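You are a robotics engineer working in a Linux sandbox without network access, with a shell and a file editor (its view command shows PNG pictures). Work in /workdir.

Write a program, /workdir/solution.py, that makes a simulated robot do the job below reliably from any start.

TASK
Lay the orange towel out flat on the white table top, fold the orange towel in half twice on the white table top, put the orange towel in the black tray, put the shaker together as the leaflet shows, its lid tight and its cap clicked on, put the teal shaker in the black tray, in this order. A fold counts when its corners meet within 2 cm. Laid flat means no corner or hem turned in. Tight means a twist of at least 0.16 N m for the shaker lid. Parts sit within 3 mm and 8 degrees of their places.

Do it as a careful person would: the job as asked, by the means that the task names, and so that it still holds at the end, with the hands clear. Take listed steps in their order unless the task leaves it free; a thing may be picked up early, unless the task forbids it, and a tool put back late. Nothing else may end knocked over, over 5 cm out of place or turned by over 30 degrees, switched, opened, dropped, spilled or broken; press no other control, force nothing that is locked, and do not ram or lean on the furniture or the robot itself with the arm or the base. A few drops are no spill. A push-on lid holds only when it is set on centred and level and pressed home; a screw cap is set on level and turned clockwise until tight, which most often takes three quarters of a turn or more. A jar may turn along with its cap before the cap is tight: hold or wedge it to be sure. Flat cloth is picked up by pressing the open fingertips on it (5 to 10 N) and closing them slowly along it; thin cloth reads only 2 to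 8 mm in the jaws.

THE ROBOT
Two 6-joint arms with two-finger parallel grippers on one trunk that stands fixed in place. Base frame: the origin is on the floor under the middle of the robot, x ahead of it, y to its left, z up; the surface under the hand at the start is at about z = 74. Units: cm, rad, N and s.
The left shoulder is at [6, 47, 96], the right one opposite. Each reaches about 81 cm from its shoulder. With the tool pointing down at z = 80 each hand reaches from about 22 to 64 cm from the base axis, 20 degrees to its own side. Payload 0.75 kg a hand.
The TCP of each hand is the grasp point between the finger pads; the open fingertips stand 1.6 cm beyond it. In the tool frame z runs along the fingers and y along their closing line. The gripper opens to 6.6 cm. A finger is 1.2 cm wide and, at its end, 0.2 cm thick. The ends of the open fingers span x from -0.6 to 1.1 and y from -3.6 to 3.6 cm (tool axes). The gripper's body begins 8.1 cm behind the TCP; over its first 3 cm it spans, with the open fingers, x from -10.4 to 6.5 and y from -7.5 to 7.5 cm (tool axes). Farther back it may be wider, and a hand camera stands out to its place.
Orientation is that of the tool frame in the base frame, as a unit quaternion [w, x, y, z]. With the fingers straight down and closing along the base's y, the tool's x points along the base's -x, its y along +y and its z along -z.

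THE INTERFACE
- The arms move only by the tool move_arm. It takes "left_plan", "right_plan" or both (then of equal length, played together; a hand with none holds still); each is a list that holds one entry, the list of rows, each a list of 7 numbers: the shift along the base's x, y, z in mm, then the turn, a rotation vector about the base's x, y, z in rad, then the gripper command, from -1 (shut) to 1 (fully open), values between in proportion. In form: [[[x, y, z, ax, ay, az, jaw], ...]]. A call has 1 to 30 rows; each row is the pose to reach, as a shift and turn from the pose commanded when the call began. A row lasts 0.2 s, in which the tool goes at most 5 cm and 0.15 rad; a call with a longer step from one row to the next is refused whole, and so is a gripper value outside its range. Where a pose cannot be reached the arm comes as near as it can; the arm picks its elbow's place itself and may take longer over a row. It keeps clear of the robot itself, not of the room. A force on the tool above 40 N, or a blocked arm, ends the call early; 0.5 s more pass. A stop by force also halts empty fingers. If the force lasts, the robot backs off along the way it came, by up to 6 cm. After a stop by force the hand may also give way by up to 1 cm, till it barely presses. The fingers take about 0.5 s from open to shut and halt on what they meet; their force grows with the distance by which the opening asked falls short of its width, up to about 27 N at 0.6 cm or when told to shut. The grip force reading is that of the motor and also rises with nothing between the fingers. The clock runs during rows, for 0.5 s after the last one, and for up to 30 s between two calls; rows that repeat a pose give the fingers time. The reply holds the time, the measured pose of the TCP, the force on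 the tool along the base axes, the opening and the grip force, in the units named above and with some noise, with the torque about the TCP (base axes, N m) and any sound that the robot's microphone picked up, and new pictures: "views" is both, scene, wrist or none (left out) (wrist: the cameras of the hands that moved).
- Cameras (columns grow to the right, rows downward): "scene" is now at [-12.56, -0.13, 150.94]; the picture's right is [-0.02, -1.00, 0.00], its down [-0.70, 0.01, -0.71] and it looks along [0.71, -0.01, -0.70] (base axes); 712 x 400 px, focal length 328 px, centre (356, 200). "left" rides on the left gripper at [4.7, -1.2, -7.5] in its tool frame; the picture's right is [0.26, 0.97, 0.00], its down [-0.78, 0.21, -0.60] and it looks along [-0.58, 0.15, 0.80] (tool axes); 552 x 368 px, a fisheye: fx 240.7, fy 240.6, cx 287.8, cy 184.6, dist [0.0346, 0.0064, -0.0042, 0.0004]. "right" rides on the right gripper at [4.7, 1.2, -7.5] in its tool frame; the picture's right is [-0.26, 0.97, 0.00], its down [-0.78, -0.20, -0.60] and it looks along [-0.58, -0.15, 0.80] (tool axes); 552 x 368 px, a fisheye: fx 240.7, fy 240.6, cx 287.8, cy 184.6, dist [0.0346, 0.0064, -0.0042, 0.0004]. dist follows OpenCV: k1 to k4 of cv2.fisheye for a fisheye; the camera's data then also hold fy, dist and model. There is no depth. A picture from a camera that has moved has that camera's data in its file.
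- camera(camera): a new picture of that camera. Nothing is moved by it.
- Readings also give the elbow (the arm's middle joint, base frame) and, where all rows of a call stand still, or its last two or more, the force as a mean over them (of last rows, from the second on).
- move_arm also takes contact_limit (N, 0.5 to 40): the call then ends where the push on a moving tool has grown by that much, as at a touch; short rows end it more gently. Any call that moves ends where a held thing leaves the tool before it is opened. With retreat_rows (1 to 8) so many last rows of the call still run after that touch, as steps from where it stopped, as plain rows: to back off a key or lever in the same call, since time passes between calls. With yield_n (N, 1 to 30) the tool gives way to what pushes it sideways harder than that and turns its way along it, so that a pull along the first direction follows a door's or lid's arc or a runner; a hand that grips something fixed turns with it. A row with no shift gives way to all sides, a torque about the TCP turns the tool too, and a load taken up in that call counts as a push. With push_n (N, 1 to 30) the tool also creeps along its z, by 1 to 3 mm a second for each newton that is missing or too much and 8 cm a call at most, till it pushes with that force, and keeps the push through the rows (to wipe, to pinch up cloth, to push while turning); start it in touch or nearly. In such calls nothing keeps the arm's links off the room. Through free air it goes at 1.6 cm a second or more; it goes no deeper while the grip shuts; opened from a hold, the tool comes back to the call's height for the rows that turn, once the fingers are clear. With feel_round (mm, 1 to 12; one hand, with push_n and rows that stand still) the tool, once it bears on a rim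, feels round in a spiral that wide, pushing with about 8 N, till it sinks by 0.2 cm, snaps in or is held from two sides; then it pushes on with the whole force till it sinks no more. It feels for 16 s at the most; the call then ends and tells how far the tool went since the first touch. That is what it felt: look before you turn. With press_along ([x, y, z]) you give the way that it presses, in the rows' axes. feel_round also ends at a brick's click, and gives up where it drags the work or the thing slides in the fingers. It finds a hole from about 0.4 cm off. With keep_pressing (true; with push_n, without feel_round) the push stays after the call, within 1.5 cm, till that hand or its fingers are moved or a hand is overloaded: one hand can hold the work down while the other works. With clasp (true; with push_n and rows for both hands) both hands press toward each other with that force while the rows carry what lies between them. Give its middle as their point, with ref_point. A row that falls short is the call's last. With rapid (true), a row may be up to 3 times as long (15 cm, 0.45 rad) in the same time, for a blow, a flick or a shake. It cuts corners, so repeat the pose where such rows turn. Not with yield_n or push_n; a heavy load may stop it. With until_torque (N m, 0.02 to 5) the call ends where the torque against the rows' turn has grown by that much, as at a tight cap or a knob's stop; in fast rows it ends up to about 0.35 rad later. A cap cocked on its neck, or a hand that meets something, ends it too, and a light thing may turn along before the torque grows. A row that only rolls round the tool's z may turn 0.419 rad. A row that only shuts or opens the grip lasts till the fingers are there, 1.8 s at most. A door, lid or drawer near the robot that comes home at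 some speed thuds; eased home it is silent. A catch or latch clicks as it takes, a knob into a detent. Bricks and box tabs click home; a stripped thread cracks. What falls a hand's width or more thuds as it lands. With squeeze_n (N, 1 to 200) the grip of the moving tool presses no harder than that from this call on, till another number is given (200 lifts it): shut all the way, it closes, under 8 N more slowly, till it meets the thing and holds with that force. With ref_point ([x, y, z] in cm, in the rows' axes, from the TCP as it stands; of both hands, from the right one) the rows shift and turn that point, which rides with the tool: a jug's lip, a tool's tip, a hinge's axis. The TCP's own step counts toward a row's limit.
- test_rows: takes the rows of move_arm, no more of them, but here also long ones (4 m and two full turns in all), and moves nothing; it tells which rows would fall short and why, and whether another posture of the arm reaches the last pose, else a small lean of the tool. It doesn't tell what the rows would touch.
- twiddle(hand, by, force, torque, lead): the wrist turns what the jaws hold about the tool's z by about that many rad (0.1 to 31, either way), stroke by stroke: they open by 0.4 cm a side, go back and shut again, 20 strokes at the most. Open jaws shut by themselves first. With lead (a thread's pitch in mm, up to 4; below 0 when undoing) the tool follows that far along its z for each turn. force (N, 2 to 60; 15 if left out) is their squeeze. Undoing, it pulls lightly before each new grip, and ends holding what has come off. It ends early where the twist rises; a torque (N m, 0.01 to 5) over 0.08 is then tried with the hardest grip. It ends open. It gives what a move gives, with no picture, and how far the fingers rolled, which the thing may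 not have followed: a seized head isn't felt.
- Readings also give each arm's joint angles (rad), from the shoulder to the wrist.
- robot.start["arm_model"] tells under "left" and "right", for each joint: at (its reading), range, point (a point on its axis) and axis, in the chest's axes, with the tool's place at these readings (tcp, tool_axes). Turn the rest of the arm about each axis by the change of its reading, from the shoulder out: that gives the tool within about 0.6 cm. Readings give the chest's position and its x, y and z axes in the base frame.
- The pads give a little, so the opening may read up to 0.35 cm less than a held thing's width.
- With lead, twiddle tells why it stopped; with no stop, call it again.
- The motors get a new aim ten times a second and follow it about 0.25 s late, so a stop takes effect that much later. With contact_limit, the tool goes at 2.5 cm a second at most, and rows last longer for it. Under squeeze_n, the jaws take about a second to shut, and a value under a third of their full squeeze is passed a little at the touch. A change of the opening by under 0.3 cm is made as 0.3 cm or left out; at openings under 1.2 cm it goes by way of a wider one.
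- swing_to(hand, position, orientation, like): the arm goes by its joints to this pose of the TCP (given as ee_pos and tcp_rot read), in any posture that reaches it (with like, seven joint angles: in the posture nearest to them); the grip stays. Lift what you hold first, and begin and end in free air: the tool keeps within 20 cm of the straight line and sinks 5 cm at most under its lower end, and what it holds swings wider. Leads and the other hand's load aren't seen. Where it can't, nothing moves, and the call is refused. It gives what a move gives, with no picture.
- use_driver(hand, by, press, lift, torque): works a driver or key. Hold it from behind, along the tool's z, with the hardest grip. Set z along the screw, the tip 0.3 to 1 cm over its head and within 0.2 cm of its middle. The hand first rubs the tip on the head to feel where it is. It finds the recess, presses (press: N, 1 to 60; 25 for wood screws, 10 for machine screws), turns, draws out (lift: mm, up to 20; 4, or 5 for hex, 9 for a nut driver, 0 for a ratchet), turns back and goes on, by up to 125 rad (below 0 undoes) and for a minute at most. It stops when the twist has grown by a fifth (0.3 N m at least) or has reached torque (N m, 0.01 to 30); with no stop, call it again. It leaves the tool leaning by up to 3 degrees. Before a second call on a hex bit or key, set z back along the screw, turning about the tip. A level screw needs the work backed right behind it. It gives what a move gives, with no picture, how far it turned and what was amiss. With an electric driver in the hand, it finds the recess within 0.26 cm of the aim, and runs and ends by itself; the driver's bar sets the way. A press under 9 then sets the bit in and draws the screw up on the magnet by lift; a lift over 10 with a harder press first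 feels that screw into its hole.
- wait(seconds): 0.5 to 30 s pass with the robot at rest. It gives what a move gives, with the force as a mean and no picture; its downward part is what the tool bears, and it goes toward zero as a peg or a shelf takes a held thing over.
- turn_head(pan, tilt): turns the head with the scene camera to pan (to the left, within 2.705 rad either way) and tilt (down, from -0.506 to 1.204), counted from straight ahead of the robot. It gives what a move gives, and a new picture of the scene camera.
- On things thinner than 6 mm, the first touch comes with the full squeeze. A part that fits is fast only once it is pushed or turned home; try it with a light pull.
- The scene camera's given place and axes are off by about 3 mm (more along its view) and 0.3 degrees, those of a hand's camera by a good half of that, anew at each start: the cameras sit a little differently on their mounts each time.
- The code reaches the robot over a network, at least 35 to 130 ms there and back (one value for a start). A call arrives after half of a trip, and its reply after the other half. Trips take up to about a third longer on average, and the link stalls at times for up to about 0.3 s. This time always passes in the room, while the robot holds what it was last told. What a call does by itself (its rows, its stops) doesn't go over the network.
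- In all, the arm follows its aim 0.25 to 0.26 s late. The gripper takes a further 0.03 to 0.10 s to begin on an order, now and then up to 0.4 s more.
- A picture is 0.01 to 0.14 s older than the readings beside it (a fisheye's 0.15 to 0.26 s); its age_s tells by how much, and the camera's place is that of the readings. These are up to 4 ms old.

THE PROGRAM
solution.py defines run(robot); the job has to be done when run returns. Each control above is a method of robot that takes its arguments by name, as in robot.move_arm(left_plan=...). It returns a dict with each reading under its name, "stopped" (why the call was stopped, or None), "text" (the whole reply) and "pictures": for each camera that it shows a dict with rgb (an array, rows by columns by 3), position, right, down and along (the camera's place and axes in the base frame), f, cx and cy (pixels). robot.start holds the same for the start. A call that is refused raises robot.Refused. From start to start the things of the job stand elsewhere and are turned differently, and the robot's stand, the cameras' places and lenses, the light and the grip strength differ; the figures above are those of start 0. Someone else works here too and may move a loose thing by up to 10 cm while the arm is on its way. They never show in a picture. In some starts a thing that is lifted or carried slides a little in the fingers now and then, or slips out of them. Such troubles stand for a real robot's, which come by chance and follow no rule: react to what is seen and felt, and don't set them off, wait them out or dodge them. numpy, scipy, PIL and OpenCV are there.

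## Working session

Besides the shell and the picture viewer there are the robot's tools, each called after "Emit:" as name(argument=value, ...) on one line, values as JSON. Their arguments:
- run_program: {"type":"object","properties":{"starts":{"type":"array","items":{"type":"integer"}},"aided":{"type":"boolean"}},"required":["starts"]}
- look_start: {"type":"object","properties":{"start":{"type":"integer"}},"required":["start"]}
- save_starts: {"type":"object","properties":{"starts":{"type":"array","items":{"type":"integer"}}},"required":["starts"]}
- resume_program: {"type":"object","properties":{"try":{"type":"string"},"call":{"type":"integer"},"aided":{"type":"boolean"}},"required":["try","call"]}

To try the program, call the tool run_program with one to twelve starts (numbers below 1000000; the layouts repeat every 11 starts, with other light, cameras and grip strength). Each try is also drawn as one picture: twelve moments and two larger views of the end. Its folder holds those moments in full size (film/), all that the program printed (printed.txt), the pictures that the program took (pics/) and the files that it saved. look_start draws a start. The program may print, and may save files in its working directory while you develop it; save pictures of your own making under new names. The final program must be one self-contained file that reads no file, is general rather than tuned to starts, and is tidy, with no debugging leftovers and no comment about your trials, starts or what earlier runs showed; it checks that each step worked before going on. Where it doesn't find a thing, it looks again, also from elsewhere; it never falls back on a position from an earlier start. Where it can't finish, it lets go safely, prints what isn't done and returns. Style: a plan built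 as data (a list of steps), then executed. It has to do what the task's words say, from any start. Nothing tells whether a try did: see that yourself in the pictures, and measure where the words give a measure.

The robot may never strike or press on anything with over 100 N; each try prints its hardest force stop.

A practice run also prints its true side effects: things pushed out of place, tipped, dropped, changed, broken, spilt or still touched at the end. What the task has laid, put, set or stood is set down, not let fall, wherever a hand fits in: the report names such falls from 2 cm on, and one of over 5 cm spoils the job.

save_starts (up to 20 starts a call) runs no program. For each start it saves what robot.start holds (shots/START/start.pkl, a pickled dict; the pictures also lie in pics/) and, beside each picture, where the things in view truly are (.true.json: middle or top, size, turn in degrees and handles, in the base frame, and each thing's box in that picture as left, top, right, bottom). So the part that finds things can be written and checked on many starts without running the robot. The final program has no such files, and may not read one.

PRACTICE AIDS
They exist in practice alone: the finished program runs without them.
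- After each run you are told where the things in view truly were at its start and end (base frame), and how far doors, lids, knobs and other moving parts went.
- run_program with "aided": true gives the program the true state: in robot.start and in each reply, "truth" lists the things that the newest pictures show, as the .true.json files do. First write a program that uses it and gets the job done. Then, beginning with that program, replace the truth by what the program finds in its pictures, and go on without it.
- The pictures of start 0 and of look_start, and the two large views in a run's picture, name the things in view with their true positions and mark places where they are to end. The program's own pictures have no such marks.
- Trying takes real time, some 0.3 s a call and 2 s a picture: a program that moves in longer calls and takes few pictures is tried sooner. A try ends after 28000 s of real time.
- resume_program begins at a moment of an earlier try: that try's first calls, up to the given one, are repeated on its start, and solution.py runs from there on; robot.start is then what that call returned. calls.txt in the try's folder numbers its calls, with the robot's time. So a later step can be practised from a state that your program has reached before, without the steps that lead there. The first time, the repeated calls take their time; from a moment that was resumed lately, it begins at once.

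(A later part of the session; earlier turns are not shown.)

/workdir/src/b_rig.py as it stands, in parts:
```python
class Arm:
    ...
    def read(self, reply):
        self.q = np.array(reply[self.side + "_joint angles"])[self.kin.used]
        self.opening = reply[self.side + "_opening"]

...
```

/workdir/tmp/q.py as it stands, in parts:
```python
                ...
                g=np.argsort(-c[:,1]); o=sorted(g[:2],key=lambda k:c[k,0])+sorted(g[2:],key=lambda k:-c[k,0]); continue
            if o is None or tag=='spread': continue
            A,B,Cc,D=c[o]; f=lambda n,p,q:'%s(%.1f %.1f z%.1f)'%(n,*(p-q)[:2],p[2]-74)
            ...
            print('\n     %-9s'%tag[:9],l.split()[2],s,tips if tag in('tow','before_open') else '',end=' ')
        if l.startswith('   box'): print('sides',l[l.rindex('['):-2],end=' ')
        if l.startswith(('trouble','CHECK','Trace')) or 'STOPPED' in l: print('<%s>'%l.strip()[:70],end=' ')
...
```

```bash
cd /workdir && python3 - <<'E'
s=open('tmp/q.py').read()
s=s.replace("if l.startswith('   box'):","if l.startswith('   box') and '[' in l:")
# compact: skip spread lines
s=s.replace("if o is None or tag=='spread': continue","if o is None or tag in('spread','trail','stretch','lay_tips','opened','tow'): continue")
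open('tmp/q.py','w').write(s)
E
python3 tmp/q.py 050 | sed -n '/050_start23/,$p' | cut -c1-260 | head -190
```

```text
== 050_start23 VARIANT 1.8 4.6 2.4 hang<CHECK make_room True c65 t101> sides [21.93, 27.43, 21.64, 31.72] 
  P [0.5] <[90] move_arm STOPPED: stopped in row 2 (left hand): the held thing le> 
  P [0.59] 
     before_op c113 B(-11.5 -16.8 z0.3) C-D(19.4 -12.2 z3.8) [ 56.38 -21.46  76.76] lean 0 
  P [0.31] 
     before_op c140 B(-25.7 -0.6 z1.2) C-D(27.3 -1.7 z0.3) [31.74 17.14 74.99] [ 31.68 -23.16  75.23] lean 1 1 <CHECK spread False c148 t277 open 0.9> 
  P [0.37, 0.37] 
     before_op c172 B(-26.3 0.0 z0.8) C-D(-25.7 -0.2 z2.3) [30.96 18.32 74.95] [ 31.24 -24.51  75.1 ] lean 25 25 sides [28.38, 44.76, 29.61, 43.86] <CHECK spread True c180 t342 open 1.0> 
  P [0.25, 0.4] l9.5:4.2 r9.5:0.8 l12.9:-0.2 r10.0:-1.4 
     before_op c201 B(1.2 0.7 z2.3) C-D(5.5 0.9 z1.9) [28.96 18.39 75.94] [ 31.5  -22.48  76.09] lean 19 28 sides [14.45, 44.77, 14.4 , 44.41] 
     fold_leng c209 B(0.4 0.5 z1.0) C-D(-2.3 1.3 z0.5)  <CHECK fold_lengthwise True c209 t392 gaps [0.64 2.64]> <trouble: the right hand cannot reach [ 24. -25.  80.]> <[220] move_arm STOPPED: stopped in row 2 (right hand): the force on th> <[221] move_arm STO
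  P [(2, [28.7, -21.1], 18.0, 0, 4.8, 0.5)] 
     pinch_up  c224 B(0.4 0.4 z1.1) C-D(-1.0 0.0 z6.2)  r17.4:-9.0 r17.4:0.4 
     before_op c232 A[21.4 -3.7 -0.4] B(0.3 0.4 z0.1) C(4.5 -0.5 z5.2) D(5.1 -2.5 z3.2) [28.26 -6.67 76.4 ] lean 18 sides [13.37, 22.79, 15.11, 22.21] 
     fold_cros c239 A[21.4 -3.7 -0.3] B(0.2 0.4 z0.2) C(3.2 1.2 z1.3) D(5.7 -1.1 z2.3)  <CHECK fold_crosswise False c239 t449 gaps [0.45 3.1  3.4  3.42 5.7  5.> <trouble: the right hand cannot reach [23. -2. 80.]> 
  P [(4, [25.4, -7.7], 30.0, 0, 6.5, 0.87)] 
     pinch_up  c249 A[21.9 -6.5  2.2] B(0.2 0.1 z5.3) C(2.6 0.6 z4.3) D(5.1 0.4 z5.4)  <trouble: not all layers of the towel came to hand> 
     before_op c250 A[21.9 -6.5  2.2] B(0.2 0.1 z5.3) C(2.6 0.6 z4.3) D(5.1 0.4 z5.4) [25.31 -7.09 77.14] lean 28 
  P [(4, [25.4, -7.5], 15.0, 0, 6.5, 0.78)] 
     pinch_up  c265 A[22.7 -5.3  3.4] B(0.7 -0.7 z6.3) C(2.2 -0.9 z5.4) D(4.5 -1.2 z6.5)  <trouble: not all layers of the towel came to hand> 
     before_op c266 A[22.7 -5.3  3.4] B(0.7 -0.7 z6.3) C(2.2 -0.9 z5.4) D(4.5 -1.2 z6.5) [25.53 -6.99 77.54] lean 14 
  P [(4, [25.4, -6.3], 15.0, 0, 6.5, 0.71)] 
     pinch_up  c281 A[21.  -4.9  3.1] B(1.5 0.0 z4.4) C(3.6 -0.2 z4.9) D(6.1 -0.3 z6.4)  <trouble: not all layers of the towel came to hand> 
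     before_op c282 A[21.  -4.9  3.1] B(1.5 0.0 z4.4) C(3.6 -0.2 z5.0) D(6.1 -0.3 z6.4) [25.52 -5.77 77.42] lean 14 sides [13.08, 21.93, 14.85, 23.01] 
  P [0.34] 
  P [0.4] 
     before_op c333 B(20.0 7.0 z4.1) C-D(-0.8 1.7 z2.8) [56.48 15.77 76.63] lean 3 <[346] move_arm STOPPED: stopped in row 5 (left hand): the held thing l> 
  P [0.25] <trouble: the hands do not hold a long hem> 
     before_op c362 B(19.9 -4.9 z0.3) C-D(-1.1 10.7 z6.3) [36.01 10.16 77.21] [ 35.61 -16.37  77.26] lean 0 0 
== 050_start24 VARIANT 0.8 6.6 2.4 turn<CHECK make_room True c62 t98> sides [19.44, 25.61, 18.6 , 31.92] 
  P [0.66] <[87] move_arm STOPPED: stopped in row 9 (left hand): the held thing le> 
  P [0.38] 
     before_op c110 B(17.4 13.3 z3.8) C-D(12.4 -15.7 z15.2) [56.32 15.4  76.51] lean 2 
  P [0.38] 
     before_op c139 B(29.1 0.9 z0.3) C-D(-2.5 -24.3 z0.9) [31.23 18.17 74.89] [ 31.41 -24.44  74.97] lean 1 1 <CHECK spread False c147 t270 open 0.61> sides [29.3 , 44.11, 22.15, 43.17] <[154] move_arm STOPPED: stopped in row 2 (left hand): the held thing l> 
  P [0.32] 
  P [0.24] 
     before_op c195 B(11.8 16.1 z14.0) C-D(-3.9 9.3 z0.3) [ 56.41 -21.27  76.73] lean 0 <[208] move_arm STOPPED: stopped in row 8 (right hand): the held thing > 
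  P [0.7] 
     before_op c224 B(-25.7 9.3 z1.8) C-D(2.9 -8.1 z0.3) [30.03 19.97 75.51] [ 30.06 -25.98  75.37] lean 1 1 <CHECK spread False c232 t448 open 0.76> 
  P [0.38, 0.63] 
     before_op c255 B(-26.9 1.5 z1.9) C-D(-23.6 2.2 z1.5) [32.29 17.71 75.23] [ 31.83 -23.73  75.21] lean 26 25 sides [29.07, 43.4 , 29.21, 44.15] <CHECK spread True c263 t510 open 1.0> 
  P [0.35, 0.28] l9.5:2.5 r9.5:2.2 l11.2:-0.1 r10.9:-0.0 
     before_op c284 B(3.2 0.8 z2.5) C-D(1.4 0.8 z2.7) [34.59 18.31 76.13] [ 30.86 -22.51  75.61] lean 28 28 sides [14.57, 44.45, 14.33, 44.54] 
     fold_leng c292 B(-1.4 0.8 z1.4) C-D(-0.9 0.9 z1.0)  <CHECK fold_lengthwise True c292 t559 gaps [1.27 1.61]> <[306] move_arm STOPPED: stopped in row 4 (right hand): the force on th> <[307] move_arm STOPPED: stopped in row 3 (right hand): the force on th> 
  P [(2, [34.2, -21.3], 18.0, 0, 4.8, 0.42)] 
     pinch_up  c310 B(-1.4 0.8 z1.3) C-D(-1.0 0.6 z4.4)  r17.4:6.0 r18.2:0.4 
     before_op c318 A[29.6 -2.6  0.3] B(-1.3 0.9 z1.4) C(-0.6 0.2 z2.5) D(0.2 -0.8 z2.8) [35.   -4.71 76.31] lean 18 sides [14.85, 21.38, 14.57, 22.39] 
     fold_cros c325 A[29.6 -2.6  0.3] B(-1.4 0.9 z1.2) C(-1.0 0.3 z1.6) D(-0.2 -0.6 z2.2)  <CHECK fold_crosswise True c325 t622 gaps [0.63 0.72 1.04 1.2  1.66 1.9> 
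  P [(3, [34.7, -21.7], 20.0, 0, 5.0, 0.8)] 
     pinch_up  c339 A[29.5 -3.2  0.3] B(-1.4 0.8 z1.2) C(-1.0 0.2 z1.6) D(-0.5 -0.8 z2.1)  
     before_op c347 A[ 45.9 -46.9   0.7] B(-0.6 -1.3 z1.4) C(-0.2 -1.2 z1.9) D(1.2 -1.6 z2.4) [ 66.52 -45.07  76.52] lean 5 
     stow_towe c354 A[ 45.9 -46.9   0.7] B(-0.6 -1.3 z1.4) C(-0.2 -1.2 z1.9) D(1.1 -1.6 z2.4)  <CHECK stow_towel True c354 t682 gaps [0.41 1.22 1.36 1.43 1.73 1.94]> 
== 050_start25 VARIANT 1.8 6.6 3.0 across<CHECK make_room True c97 t143> sides [19.81, 27.12, 17.28, 25.69] 
  P [0.78] 
  P [0.47] 
     before_op c146 B(-11.4 -15.3 z0.5) C-D(-16.0 13.9 z0.9) [ 56.53 -17.45  76.57] lean 2 
  P [0.4] 
     before_op c172 B(-25.4 -3.4 z1.1) C-D(28.3 -2.9 z0.3) [33.4  19.25 74.88] [ 33.42 -17.51  75.18] lean 0 0 <CHECK spread False c180 t325 open 0.91> sides [28.21, 44.29, 29.39, 39.03] <[187] move_arm STOPPED: stopped in row 6 (right hand): the force on th> 
  P [0.23] 
  P [0.55] 
     before_op c228 B(5.1 6.3 z15.4) C-D(18.4 -12.7 z2.7) [ 56.85 -18.13  76.45] lean 2 
  P [0.4] 
     before_op c255 B(4.2 13.8 z3.0) C-D(27.9 3.8 z1.1) [32.31 20.89 75.45] [ 31.94 -19.21  75.22] lean 1 0 <CHECK spread False c263 t499 open 0.6> sides [26.51, 41.85, 29.1 , 41.29] 
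  P [0.47] 
  P [0.65] 
     before_op c310 B(-13.0 -15.9 z0.3) C-D(-17.6 13.1 z0.3) [ 56.91 -17.59  76.8 ] lean 3 
  P [0.5] 
     before_op c339 B(-24.2 0.8 z2.8) C-D(23.1 -0.8 z0.3) [30.9  22.71 75.53] [ 30.97 -20.37  75.69] lean 1 2 sides [26.99, 45.07, 26.69, 42.8 ] <CHECK spread False c347 t675 open 0.89> 
== 050_start26 VARIANT 0.8 4.6 2.4 hang<CHECK make_room True c114 t176> sides [19.46, 28.64, 16.51, 26.04] 
  P [0.58] 
  P [0.94] 
  P [0.43] 
  P [0.54] 
     before_op c221 B(1.2 -8.2 z11.4) C-D(-6.5 20.3 z0.3) [ 56.8  -17.44  76.51] lean 2 
  P [0.54] <trouble: the hands do not hold a long hem> 
     before_op c244 B(-7.6 2.9 z1.7) C-D(8.7 -7.9 z0.3) [35.98 14.17 76.87] [ 35.74 -11.04  77.26] lean 0 0 sides [22.99, 43.21, 19.77, 37.41] 
  P [0.79] 
  P [0.79] 
     before_op c294 B(15.2 9.5 z2.4) C-D(-5.1 5.7 z0.6) [56.88 20.26 76.52] lean 0 
  P [0.22] 
     before_op c323 B(27.0 -5.4 z0.3) C-D(-17.6 7.9 z2.5) [30.48 22.84 75.56] [ 30.49 -20.17  75.64] lean 1 1 <CHECK spread False c331 t642 open 0.89> 
== 050_start27 VARIANT 1.8 4.6 3.0 turn<CHECK make_room True c68 t102> sides [21.05, 30.36, 13.6 , 25.77] 
  P [0.68] 
  P [0.72] 
     before_op c117 B(-11.6 -16.8 z0.4) C-D(18.5 -14.0 z4.3) [ 56.   -21.29  76.72] lean 0 
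  P [0.38] 
     before_op c144 B(-18.4 0.4 z2.5) C-D(27.1 0.1 z0.3) [31.32 17.13 75.3 ] [ 31.03 -23.    75.27] lean 1 0 <CHECK spread False c152 t286 open 0.88> sides [25.4 , 43.79, 29.15, 40.04] <[159] move_arm STOPPED: stopped in row 9 (right hand): the force on th> 
  P [0.2] 
  P [0.77] 
     before_op c200 B(-19.9 -9.3 z0.3) C-D(-11.0 16.9 z1.1) [56.01 15.46 76.62] lean 3 
  P [0.49] 
     before_op c227 B(28.4 0.7 z1.1) C-D(-28.7 0.8 z1.6) [30.47 17.84 75.1 ] [ 30.45 -23.79  75.33] lean 0 1 sides [28.53, 44.34, 29.05, 42.  ] <CHECK spread False c235 t454 open 0.98> 
  P [0.33, 0.26] 
     before_op c259 B(-27.9 -1.8 z2.7) C-D(-28.8 -1.6 z1.5) [30.6  18.53 75.3 ] [ 30.71 -24.48  75.08] lean 26 25 sides [29.05, 44.25, 29.85, 44.56] <CHECK spread True c267 t519 open 1.0> 
  P [0.29, 0.29] l9.5:4.5 r9.5:1.3 l12.9:0.2 r10.0:-0.2 
     before_op c288 B(1.3 0.6 z2.2) C-D(4.6 2.3 z4.3) [28.12 17.14 75.71] [ 35.38 -23.51  75.87] lean 19 28 sides [14.01, 44.5 , 14.67, 43.88] 
     fold_leng c296 B(-0.1 0.7 z1.0) C-D(-1.6 1.1 z0.3)  <CHECK fold_lengthwise True c296 t569 gaps [0.71 1.94]> <[310] move_arm STOPPED: stopped in row 5 (right hand): the force on th> 
  P [(2, [32.3, -21.6], 18.0, 0, 4.8, 0.72)] 
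     pinch_up  c313 B(-0.1 0.5 z1.0) C-D(-0.7 0.2 z6.8)  r17.4:4.8 r16.9:1.1 
     before_op c321 A[26.9 -3.9  0.3] B(-0.1 0.4 z1.0) C(0.9 -1.2 z5.6) D(1.3 -4.5 z3.1) [30.87 -7.82 76.39] lean 18 sides [14.45, 21.42, 13.93, 22.17] 
     fold_cros c328 A[27.  -3.8  0.3] B(-0.1 0.4 z0.9) C(0.0 1.3 z1.5) D(1.2 -0.1 z2.1)  <CHECK fold_crosswise True c328 t636 gaps [0.41 0.91 1.2  1.3  1.39 1.8> 
  P [(3, [33.9, -23.3], 20.0, 0, 5.0, 0.92)] 
     pinch_up  c342 A[26.9 -4.8  0.3] B(-0.1 0.4 z0.9) C(-0.3 1.1 z1.6) D(0.7 -0.5 z2.1)  
     before_op c350 A[ 44.6 -50.7   0.7] B(-0.1 -0.2 z1.3) C(-0.4 -1.1 z1.9) D(1.4 -0.7 z2.5) [ 63.02 -43.06  76.43] lean 2 
     stow_towe c357 A[ 44.5 -50.7   0.7] B(0.0 -0.2 z1.3) C(-0.4 -1.1 z1.9) D(1.4 -0.8 z2.4)  <CHECK stow_towel True c357 t692 gaps [0.2  0.98 1.17 1.52 1.61 1.82]> 
== 050_start28 VARIANT 0.8 6.6 3.0 across<CHECK make_room True c58 t94> sides [14.66, 27.02, 16.54, 25.98] 
  P [0.62] 
  P [0.38] 
     before_op c107 B(-16.1 -12.8 z0.4) C-D(7.6 -21.8 z15.2) [56.29 15.91 76.81] lean 3 
  P [0.46] 
     before_op c133 B(27.2 0.2 z0.3) C-D(-13.0 -22.7 z2.8) [32.13 17.18 75.14] [ 32.45 -21.94  75.36] lean 1 1 <CHECK spread False c141 t272 open 0.7> sides [28.55, 40.95, 25.92, 41.72] 
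  P [0.27] 
  P [0.38] 
     before_op c188 B(18.0 10.4 z3.4) C-D(-8.6 7.3 z0.7) [56.26 16.41 76.51] lean 2 
  P [0.3] <trouble: the hands do not hold a long hem> 
     before_op c217 B(21.9 3.4 z0.3) C-D(-0.8 -7.7 z0.9) [35.83 11.21 77.06] [ 35.69 -15.97  77.06] lean 0 0 sides [23.29, 41.96, 28.1 , 32.52] 
  P [0.54] <[246] move_arm STOPPED: stopped in row 5 (left hand): the held thing l> 
  P [0.27] 
     before_op c269 B(14.4 15.8 z15.2) C-D(-19.9 14.0 z0.3) [ 56.38 -20.71  76.57] lean 0 
  P [0.43] 
     before_op c298 B(-26.9 1.1 z3.2) C-D(28.1 -1.0 z0.4) [30.35 19.14 75.01] [ 30.31 -24.08  75.66] lean 1 2 sides [28.75, 44.26, 29.22, 44.06] <CHECK spread True c306 t617 open 0.99> 
  P [0.35, 0.27] l9.5:3.9 r9.5:4.1 l12.6:0.8 r12.8:0.1 l13.4:0.1 r12.8:0.2 
     before_op c330 B(1.4 0.8 z1.8) C-D(0.4 1.0 z2.5) [27.44 18.5  75.55] [ 29.63 -22.99  75.5 ] lean 10 25 <trouble: the left hand cannot reach [25. 19. 75.]> 
== 050_start29 VARIANT 1.8 6.6 2.4 hang<CHECK make_room True c61 t94> sides [15.21, 26.95, 16.5 , 25.79] 
  P [0.62] 
  P [0.33] 
     before_op c108 B(13.6 15.6 z15.5) C-D(18.7 -11.5 z4.4) [ 55.81 -21.2   76.57] lean 0 
  P [0.37] 
     before_op c137 B(-27.1 -0.2 z3.1) C-D(28.1 0.1 z0.7) [29.81 18.46 75.25] [ 29.83 -24.49  75.48] lean 1 1 sides [28.26, 44.2 , 29.09, 43.28] <CHECK spread True c145 t276 open 0.98> 
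  P [0.39, 0.26] l9.5:1.0 r9.5:4.1 l10.0:-0.3 r12.8:0.1 
     before_op c166 B(5.0 1.2 z1.7) C-D(0.7 0.9 z1.8) [30.51 19.51 75.81] [ 28.71 -21.55  75.73] lean 22 22 <trouble: the left hand cannot reach [25. 20. 75.]> sides [13.99, 44.64, 14.27, 44.79] 
  P [0.42, 0.4] 
     before_op c196 B(-0.5 1.4 z3.1) C-D(5.2 8.7 z0.3) [31.05 19.29 75.07] [ 30.51 -25.31  75.34] lean 20 25 sides [14.91, 40.91, 17.47, 43.05] <CHECK spread False c204 t388 open 0.5> <[211] move_arm STOPPED: stopped in row 6 (right hand): the held thing > 
  P [0.34] 
  P [0.39] 
     before_op c252 B(-3.8 -8.5 z0.8) C-D(16.2 -11.4 z3.6) [ 55.94 -21.18  76.63] lean 0 
  P [0.4] 
     before_op c279 B(-27.9 -0.7 z3.4) C-D(28.0 -1.5 z0.4) [30.82 17.01 75.44] [ 30.73 -23.08  75.22] lean 1 0 <CHECK spread False c287 t559 open 0.95> 
  P [0.18, 0.41] 
     before_op c311 B(-28.2 -0.2 z1.8) C-D(-28.7 -0.6 z2.0) [30.44 18.49 75.18] [ 30.21 -24.42  75.18] lean 19 25 sides [29.  , 44.4 , 29.26, 44.21] <CHECK spread True c319 t622 open 1.0> 
  P [0.39, 0.45] l9.5:3.9 r9.5:1.8 l12.6:-0.1 r10.5:0.1 
     before_op c340 B(1.4 0.2 z1.7) C-D(2.8 1.7 z1.6) [30.66 18.37 75.51] [ 34.06 -22.68  75.69] lean 25 28 sides [14.08, 44.48, 14.53, 44.53] 
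     fold_leng c348 B(0.2 0.9 z1.1) C-D(0.0 1.4 z2.3)  <CHECK fold_lengthwise True c348 t670 gaps [0.92 1.4 ]> 
  P [(2, [37.8, -21.0], 18.0, 0, 4.8, 0.75)] 
     pinch_up  c364 B(0.2 0.6 z1.1) C-D(-1.2 2.2 z7.0)  r17.4:6.2 r18.3:-0.1 
     before_op c372 A[29.8 -3.8  0.4] B(0.2 0.6 z1.1) C(1.2 1.5 z3.9) D(2.0 -0.3 z5.3) [36.43 -5.39 76.33] lean 17 sides [13.85, 21.75, 15.76, 22.6 ] 
     fold_cros c379 A[29.8 -3.8  0.3] B(0.2 0.6 z0.8) C(0.4 2.1 z1.0) D(0.6 1.7 z2.5)  <CHECK fold_crosswise True c379 t732 gaps [0.45 0.63 1.17 1.51 1.8  2.1> 
  P [(4, [33.7, -6.6], 30.0, 6, 6.5, 0.82)] 
     pinch_up  c393 A[30.4 -4.8  3.9] B(0.4 0.1 z5.0) C(0.1 1.3 z6.4) D(0.2 0.4 z8.0)  <trouble: not all layers of the towel came to hand> 
     before_op c394 A[30.4 -4.8  3.9] B(0.4 0.1 z5.0) C(0.1 1.3 z6.4) D(0.2 0.4 z8.0) [33.83 -6.27 77.51] lean 29 
  P [(4, [33.1, -5.8], 30.0, 8, 6.5, 0.89)] 
     pinch_up  c409 A[30.1 -4.   2.8] B(0.3 -0.4 z3.5) C(-0.1 0.3 z3.7) D(-0.2 1.2 z7.6)  <trouble: not all layers of the towel came to hand> 
     before_op c410 A[30.1 -4.   2.9] B(0.3 -0.4 z3.5) C(-0.1 0.4 z3.7) D(-0.2 1.2 z7.6) [33.03 -5.85 77.3 ] lean 31 
  P [(4, [32.4, -5.1], 30.0, 8, 6.5, 1.13)] 
     pinch_up  c425 A[29.2 -3.2  2.8] B(0.6 -0.5 z3.5) C(0.3 0.3 z4.0) D(1.4 0.6 z5.8)  
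     before_op c436 A[ 32.5 -46.7   2.2] B(0.7 0.2 z2.9) C(0.4 0.3 z3.9) D(1.0 1.0 z5.6) [ 35.26 -44.16  76.13] lean 13 
     stow_towe c443 A[ 31.6 -47.8   0.7] B(-0.6 1.3 z0.8) C(-1.6 1.2 z0.7) D(-1.2 1.9 z2.1)  <CHECK stow_towel True c443 t848 gaps [0.81 0.85 1.   1.43 2.   2.25]> 
== 050_start30 VARIANT 0.8 4.6 3.0 turn<CHECK make_room True c104 t148> sides [16.54, 27.  , 20.8 , 25.8 ] 
  P [0.68] 
  P [0.53] 
     before_op c153 B(-11.4 -16.6 z0.8) C-D(16.1 -14.4 z4.3) [ 56.24 -17.32  76.69] lean 0 
  P [0.53] 
     before_op c180 B(-25.2 -1.7 z3.4) C-D(28.5 -1.4 z0.3) [32.04 20.52 75.41] [ 32.16 -18.33  74.75] lean 0 0 <CHECK spread False c188 t329 open 0.9> 
  P [0.27, 0.34] 
     before_op c213 B(-28.3 0.5 z2.4) C-D(-26.7 0.3 z2.0) [30.71 23.59 74.89] [ 31.22 -21.32  75.15] lean 25 26 sides [28.95, 44.23, 29.12, 42.4 ] <CHECK spread False c221 t395 open 0.99> 
  P [0.38, 0.43] 
     before_op c244 B(-25.5 -0.6 z2.8) C-D(-25.8 -0.2 z0.6) [31.02 22.12 75.24] [ 31.03 -19.98  74.83] lean 25 25 sides [28.82, 44.01, 27.69, 43.63] <CHECK spread False c252 t459 open 1.0> <[262] move_arm STOPPED: stopped in row 6 (left hand): the force on the
  P [0.34, 0.26] 
     before_op c276 B(28.2 -2.1 z0.3) C-D(26.7 -2.3 z0.3) [31.47 21.89 74.99] [ 31.54 -19.82  75.45] lean 25 26 sides [29.39, 43.79, 28.31, 43.6 ] <CHECK spread True c284 t523 open 1.0> 
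  P [0.45, 0.49] l9.5:3.5 r9.5:1.9 l12.2:-0.3 r10.6:-0.3 
     before_op c305 B(2.1 0.0 z2.0) C-D(3.1 1.3 z2.8) [33.04 21.72 75.77] [ 32.52 -18.34  75.55] lean 28 28 sides [13.91, 43.94, 14.33, 44.67] 
     fold_leng c313 B(-0.4 0.3 z2.2) C-D(-0.9 1.8 z0.5)  <CHECK fold_lengthwise True c313 t573 gaps [0.5  2.01]> <[327] move_arm STOPPED: stopped in row 4 (right hand): the force on th> <[328] move_arm STOPPED: stopped in row 4 (right hand): the force on th> 
  P [(2, [33.4, -16.9], 18.0, 0, 4.8, 0.65)] 
     pinch_up  c331 B(-0.4 0.2 z2.2) C-D(-2.3 1.5 z4.8)  r17.4:2.8 r15.9:1.2 
     before_op c339 A[28.5  2.8  0.3] B(-0.4 0.3 z2.1) C(-1.7 -2.9 z4.2) D(1.8 -5.9 z5.2) [31.6  -1.59 76.38] lean 17 sides [15.08, 22.22, 14.8 , 22.39] 
     fold_cros c346 A[28.5  2.9  0.3] B(-0.4 0.3 z2.1) C(-1.9 -1.6 z1.5) D(-0.5 -1.2 z2.0)  <CHECK fold_crosswise True c346 t636 gaps [0.5  1.3  1.46 1.5  2.42 2.4> 
  P [(3, [32.6, -17.3], 20.0, 0, 5.0, 0.85)] 
     pinch_up  c360 A[28.5  2.4  0.3] B(-0.4 0.3 z2.2) C(-2.0 -2.0 z1.4) D(-0.9 -1.8 z2.0)  
     before_op c368 A[ 36.3 -44.6   0.7] B(-0.5 0.0 z2.4) C(2.4 -1.9 z2.0) D(2.7 -1.1 z2.6) [ 55.94 -37.39  76.9 ] lean 19 
     stow_towe c375 A[ 36.4 -44.7   0.7] B(-0.6 0.1 z2.4) C(2.3 -1.8 z2.0) D(2.6 -1.0 z2.5)  <CHECK stow_towel True c375 t694 gaps [0.61 0.85 2.79 2.92 3.38 3.47]> 
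== 050_start31 VARIANT 1.8 4.6 2.4 across<trouble: the ball could not be picked up> <CHECK make_room True c194 t347> sides [23.32, 28.18, 11.29, 28.3 ] 
  P [0.72] 
  P [0.38] 
     before_op c243 B(-10.5 -14.8 z0.5) C-D(15.4 -14.6 z5.0) [ 56.32 -21.64  76.63] lean 0 
  P [0.38] 
     before_op c270 B(-25.2 -4.7 z1.3) C-D(27.2 -1.7 z0.3) [33.02 15.26 75.14] [ 33.25 -21.42  75.36] lean 0 1 <CHECK spread False c278 t527 open 0.95> 
  P [0.36, 0.24] 
     before_op c302 B(-25.9 -0.6 z1.1) C-D(-28.3 -1.4 z1.8) [32.31 18.06 74.9 ] [ 31.05 -24.75  74.98] lean 26 25 sides [27.7 , 44.09, 29.43, 43.38] <CHECK spread False c311 t594 open 1.0> 
  P [0.31, 0.26] 
```

```bash
cd /workdir && python3 tmp/q.py 050 | sed -n '/050_start31/,$p' | cut -c1-230 | tail -n +10 | head -90
```

```text
     before_op c335 B(27.2 0.3 z0.6) C-D(27.1 0.1 z0.4) [31.35 18.22 75.35] [ 30.98 -24.53  75.24] lean 26 25 sides [28.29, 44.4 , 29.25, 43.44] <CHECK spread True c343 t658 open 0.99> 
  P [0.26, 0.34] l9.5:4.2 r9.5:1.8 l12.9:1.2 r10.5:-0.3 l13.4:1.0 r10.5:-0.3 l13.4:1.1 r10.5:-0.6 l13.4:0.7 r10.5:-0.2 
     before_op c373 B(1.6 1.6 z2.2) C-D(2.5 1.2 z1.4) [28.1  18.22 75.85] [ 33.65 -23.22  75.42] lean 13 27 sides [14.19, 44.4 , 14.23, 44.32] 
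     fold_leng c381 B(0.2 0.8 z0.8) C-D(-0.2 0.4 z1.8)  <CHECK fold_lengthwise True c381 t712 gaps [0.45 0.82]> 
  P [(2, [35.7, -21.5], 18.0, 0, 4.8, 0.48)] 
     pinch_up  c397 B(0.2 0.5 z0.9) C-D(1.0 -0.2 z7.2)  r17.4:5.8 r17.9:1.0 
     before_op c405 A[27.2  0.   0.3] B(0.2 0.4 z0.8) C(3.0 0.5 z2.4) D(1.1 -3.6 z2.9) [32.41 -2.29 76.49] lean 17 sides [14.57, 21.55, 14.17, 22.82] 
     fold_cros c412 A[27.2  0.   0.3] B(0.2 0.5 z0.8) C(1.1 0.9 z1.4) D(0.8 -3.6 z2.8)  <CHECK fold_crosswise True c412 t774 gaps [0.54 0.98 1.42 3.69 4.14 4.5> 
  P [(3, [36.2, -18.6], 20.0, 0, 5.0, 0.84)] 
     pinch_up  c426 A[27.2 -1.   0.3] B(0.2 0.5 z0.8) C(-0.5 0.5 z1.1) D(0.4 -3.2 z2.0)  
     before_op c434 A[ 35.1 -31.1   0.7] B(-0.1 0.1 z1.3) C(-1.0 0.2 z1.5) D(-0.9 -3.2 z2.2) [ 41.69 -50.13  78.01] lean 20 
     stow_towe c441 A[ 35.1 -31.    0.7] B(-0.1 0.0 z1.3) C(-1.0 0.1 z1.5) D(-0.9 -3.3 z2.2)  <CHECK stow_towel False c441 t824 gaps [0.1  0.91 1.   3.4  3.4  3.42]> 
== 050_start32 VARIANT 0.8 6.6 2.4 hang<CHECK make_room True c80 t122> sides [15.02, 26.77, 16.59, 26.02] 
  P [0.63] 
  P [0.36] 
     before_op c128 B(-13.0 -16.0 z0.4) C-D(-18.5 13.0 z0.8) [ 56.02 -20.25  76.71] lean 0 
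  P [0.4] 
     before_op c155 B(-17.5 -2.5 z1.1) C-D(26.7 0.9 z0.3) [31.16 18.38 75.44] [ 31.03 -21.99  75.45] lean 1 0 sides [22.15, 44.43, 28.49, 40.25] <CHECK spread False c163 t293 open 0.82> 
  P [0.36, 0.26] 
     before_op c187 B(-26.1 -1.2 z0.9) C-D(-28.3 -2.3 z1.5) [30.76 19.68 75.18] [ 30.71 -23.38  75.23] lean 25 25 sides [28.88, 44.63, 29.61, 43.54] <CHECK spread True c195 t355 open 1.0> 
  P [0.33, 0.59] l9.5:4.1 r9.5:3.7 l12.8:0.0 r12.4:-0.0 
     before_op c216 B(0.8 0.9 z2.6) C-D(0.6 1.2 z3.4) [29.98 20.93 75.7 ] [ 31.74 -19.6   76.28] lean 25 28 sides [14.18, 44.23, 14.53, 44.23] 
     fold_leng c224 B(0.2 0.5 z1.2) C-D(-0.8 1.1 z1.3)  <CHECK fold_lengthwise True c224 t405 gaps [0.54 1.36]> 
  P [(2, [37.4, -18.6], 18.0, 0, 4.8, 0.46)] 
     pinch_up  c240 B(0.2 0.5 z1.4) C-D(-0.8 0.2 z4.3)  r17.4:6.1 r18.2:1.2 
     before_op c248 A[29.3  0.4  0.3] B(0.2 0.4 z0.8) C(1.3 0.7 z1.7) D(0.8 -2.6 z5.1) [35.23 -2.78 76.42] lean 17 sides [14.19, 21.21, 14.84, 23.22] 
     fold_cros c255 A[29.2  0.8  0.3] B(0.2 0.5 z0.8) C(0.4 0.8 z1.3) D(0.4 -0.7 z2.2)  <CHECK fold_crosswise True c255 t466 gaps [0.36 0.54 0.81 0.89 1.22 1.5> 
  P [(4, [33.0, -3.6], 30.0, 21, 6.5, 1.16)] 
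     pinch_up  c269 A[30.4 -2.1  3.5] B(0.0 -0.1 z4.0) C(0.7 0.7 z5.6) D(2.2 0.5 z6.6)  
     before_op c281 A[ 36.4 -43.    3.4] B(0.7 -0.3 z4.2) C(0.8 1.2 z5.8) D(1.2 2.8 z6.2) [ 38.63 -41.53  76.7 ] lean 16 
     stow_towe c288 A[ 33.4 -43.5   1.2] B(-0.7 1.0 z2.1) C(-1.0 2.2 z3.4) D(0.3 0.6 z3.5)  <CHECK stow_towel False c288 t532 gaps [0.67 1.08 1.22 1.24 2.06 2.42]> 
== 050_start33 VARIANT 1.8 6.6 3.0 turn<CHECK make_room True c81 t122> sides [15.49, 27.4 , 16.24, 26.06] 
  P [0.66] 
  P [0.59] 
     before_op c130 B(-12.4 -17.8 z0.4) C-D(18.8 -12.2 z4.1) [ 56.45 -20.9   76.65] lean 0 
  P [0.33] 
     before_op c157 B(-22.8 -2.1 z1.2) C-D(28.2 0.1 z0.3) [32.   17.27 75.13] [ 31.85 -22.68  75.55] lean 1 1 sides [23.99, 44.52, 28.82, 39.5 ] <CHECK spread False c165 t302 open 0.9> 
  P [0.43, 0.46] 
     before_op c189 B(-22.2 -0.7 z1.1) C-D(-22.8 -0.7 z1.8) [31.59 18.68 75.25] [ 31.8  -23.93  74.85] lean 26 25 sides [26.61, 44.83, 27.4 , 44.35] <CHECK spread False c197 t366 open 0.95> <[207] move_arm STOPPED: stopped in row 
  P [0.3, 0.3] 
     before_op c221 B(23.1 1.7 z0.3) C-D(22.7 0.1 z0.3) [31.78 18.12 74.77] [ 31.81 -23.35  74.86] lean 25 25 sides [26.75, 44.7 , 26.47, 44.1 ] <CHECK spread False c229 t434 open 0.93> <[239] move_arm STOPPED: stopped in row 3 (r
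  P [0.26, 0.4] 
     before_op c255 B(26.8 2.5 z0.3) C-D(28.2 2.4 z0.4) [31.79 18.6  74.64] [ 31.37 -24.11  74.77] lean 25 25 sides [28.38, 44.5 , 29.8 , 42.57] <CHECK spread False c263 t498 open 0.98> <[270] move_arm STOPPED: stopped in row 3 (r
  P [0.33] 
  P [0.49] 
     before_op c311 B(-19.2 -10.7 z1.0) C-D(14.4 -14.8 z14.9) [56.28 15.48 76.73] lean 2 
  P [0.4] 
     before_op c339 B(28.2 1.0 z0.3) C-D(-27.9 -0.7 z3.0) [30.62 18.77 74.77] [ 30.27 -24.31  75.42] lean 1 1 sides [28.92, 44.49, 29.19, 43.4 ] <CHECK spread True c347 t672 open 0.98> 
  P [0.26, 0.4] l9.5:4.1 r9.5:1.5 l12.8:-0.2 r10.2:0.1 
     before_op c368 B(1.9 0.9 z2.1) C-D(2.4 0.9 z1.8) [28.31 18.73 75.89] [ 34.09 -22.59  75.7 ] lean 16 28 sides [14.07, 44.46, 14.32, 44.51] 
     fold_leng c376 B(0.3 0.4 z1.3) C-D(-0.5 0.9 z2.2)  <CHECK fold_lengthwise True c376 t722 gaps [0.5  1.03]> <[390] move_arm STOPPED: stopped in row 5 (right hand): the force on th> 
  P [(2, [37.6, -20.2], 18.0, 0, 4.8, 0.82)] 
     pinch_up  c393 B(0.3 0.3 z1.3) C-D(-1.8 -0.3 z3.5)  r17.4:6.0 r18.2:0.2 
     before_op c401 A[28.1  0.6  0.7] B(0.3 0.3 z1.3) C(1.1 0.0 z3.9) D(3.6 -2.5 z5.5) [35.79 -1.62 76.58] lean 15 sides [14.8 , 21.94, 14.51, 22.35] 
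     fold_cros c408 A[28.1  0.6  0.5] B(0.2 0.3 z1.0) C(0.6 0.9 z1.5) D(2.3 -0.5 z2.8)  <CHECK fold_crosswise True c408 t784 gaps [0.36 0.72 1.08 2.2  2.25 2.3> 
  P [(3, [38.8, -17.4], 20.0, 0, 5.0, 0.99)] 
     pinch_up  c422 A[28.1 -0.5  0.4] B(0.2 0.3 z1.0) C(0.6 0.9 z1.4) D(2.4 -0.6 z2.7)  
     before_op c430 A[ 42.4 -46.    0.7] B(-0.1 0.1 z1.3) C(-0.8 0.4 z1.8) D(1.1 0.2 z2.6) [ 62.64 -44.65  76.96] lean 4 
     stow_towe c437 A[ 42.5 -46.    0.7] B(-0.2 0.0 z1.3) C(-0.8 0.4 z1.8) D(1.0 0.2 z2.6)  <CHECK stow_towel True c437 t845 gaps [0.2  0.72 0.89 1.02 1.22 1.81]> 
```

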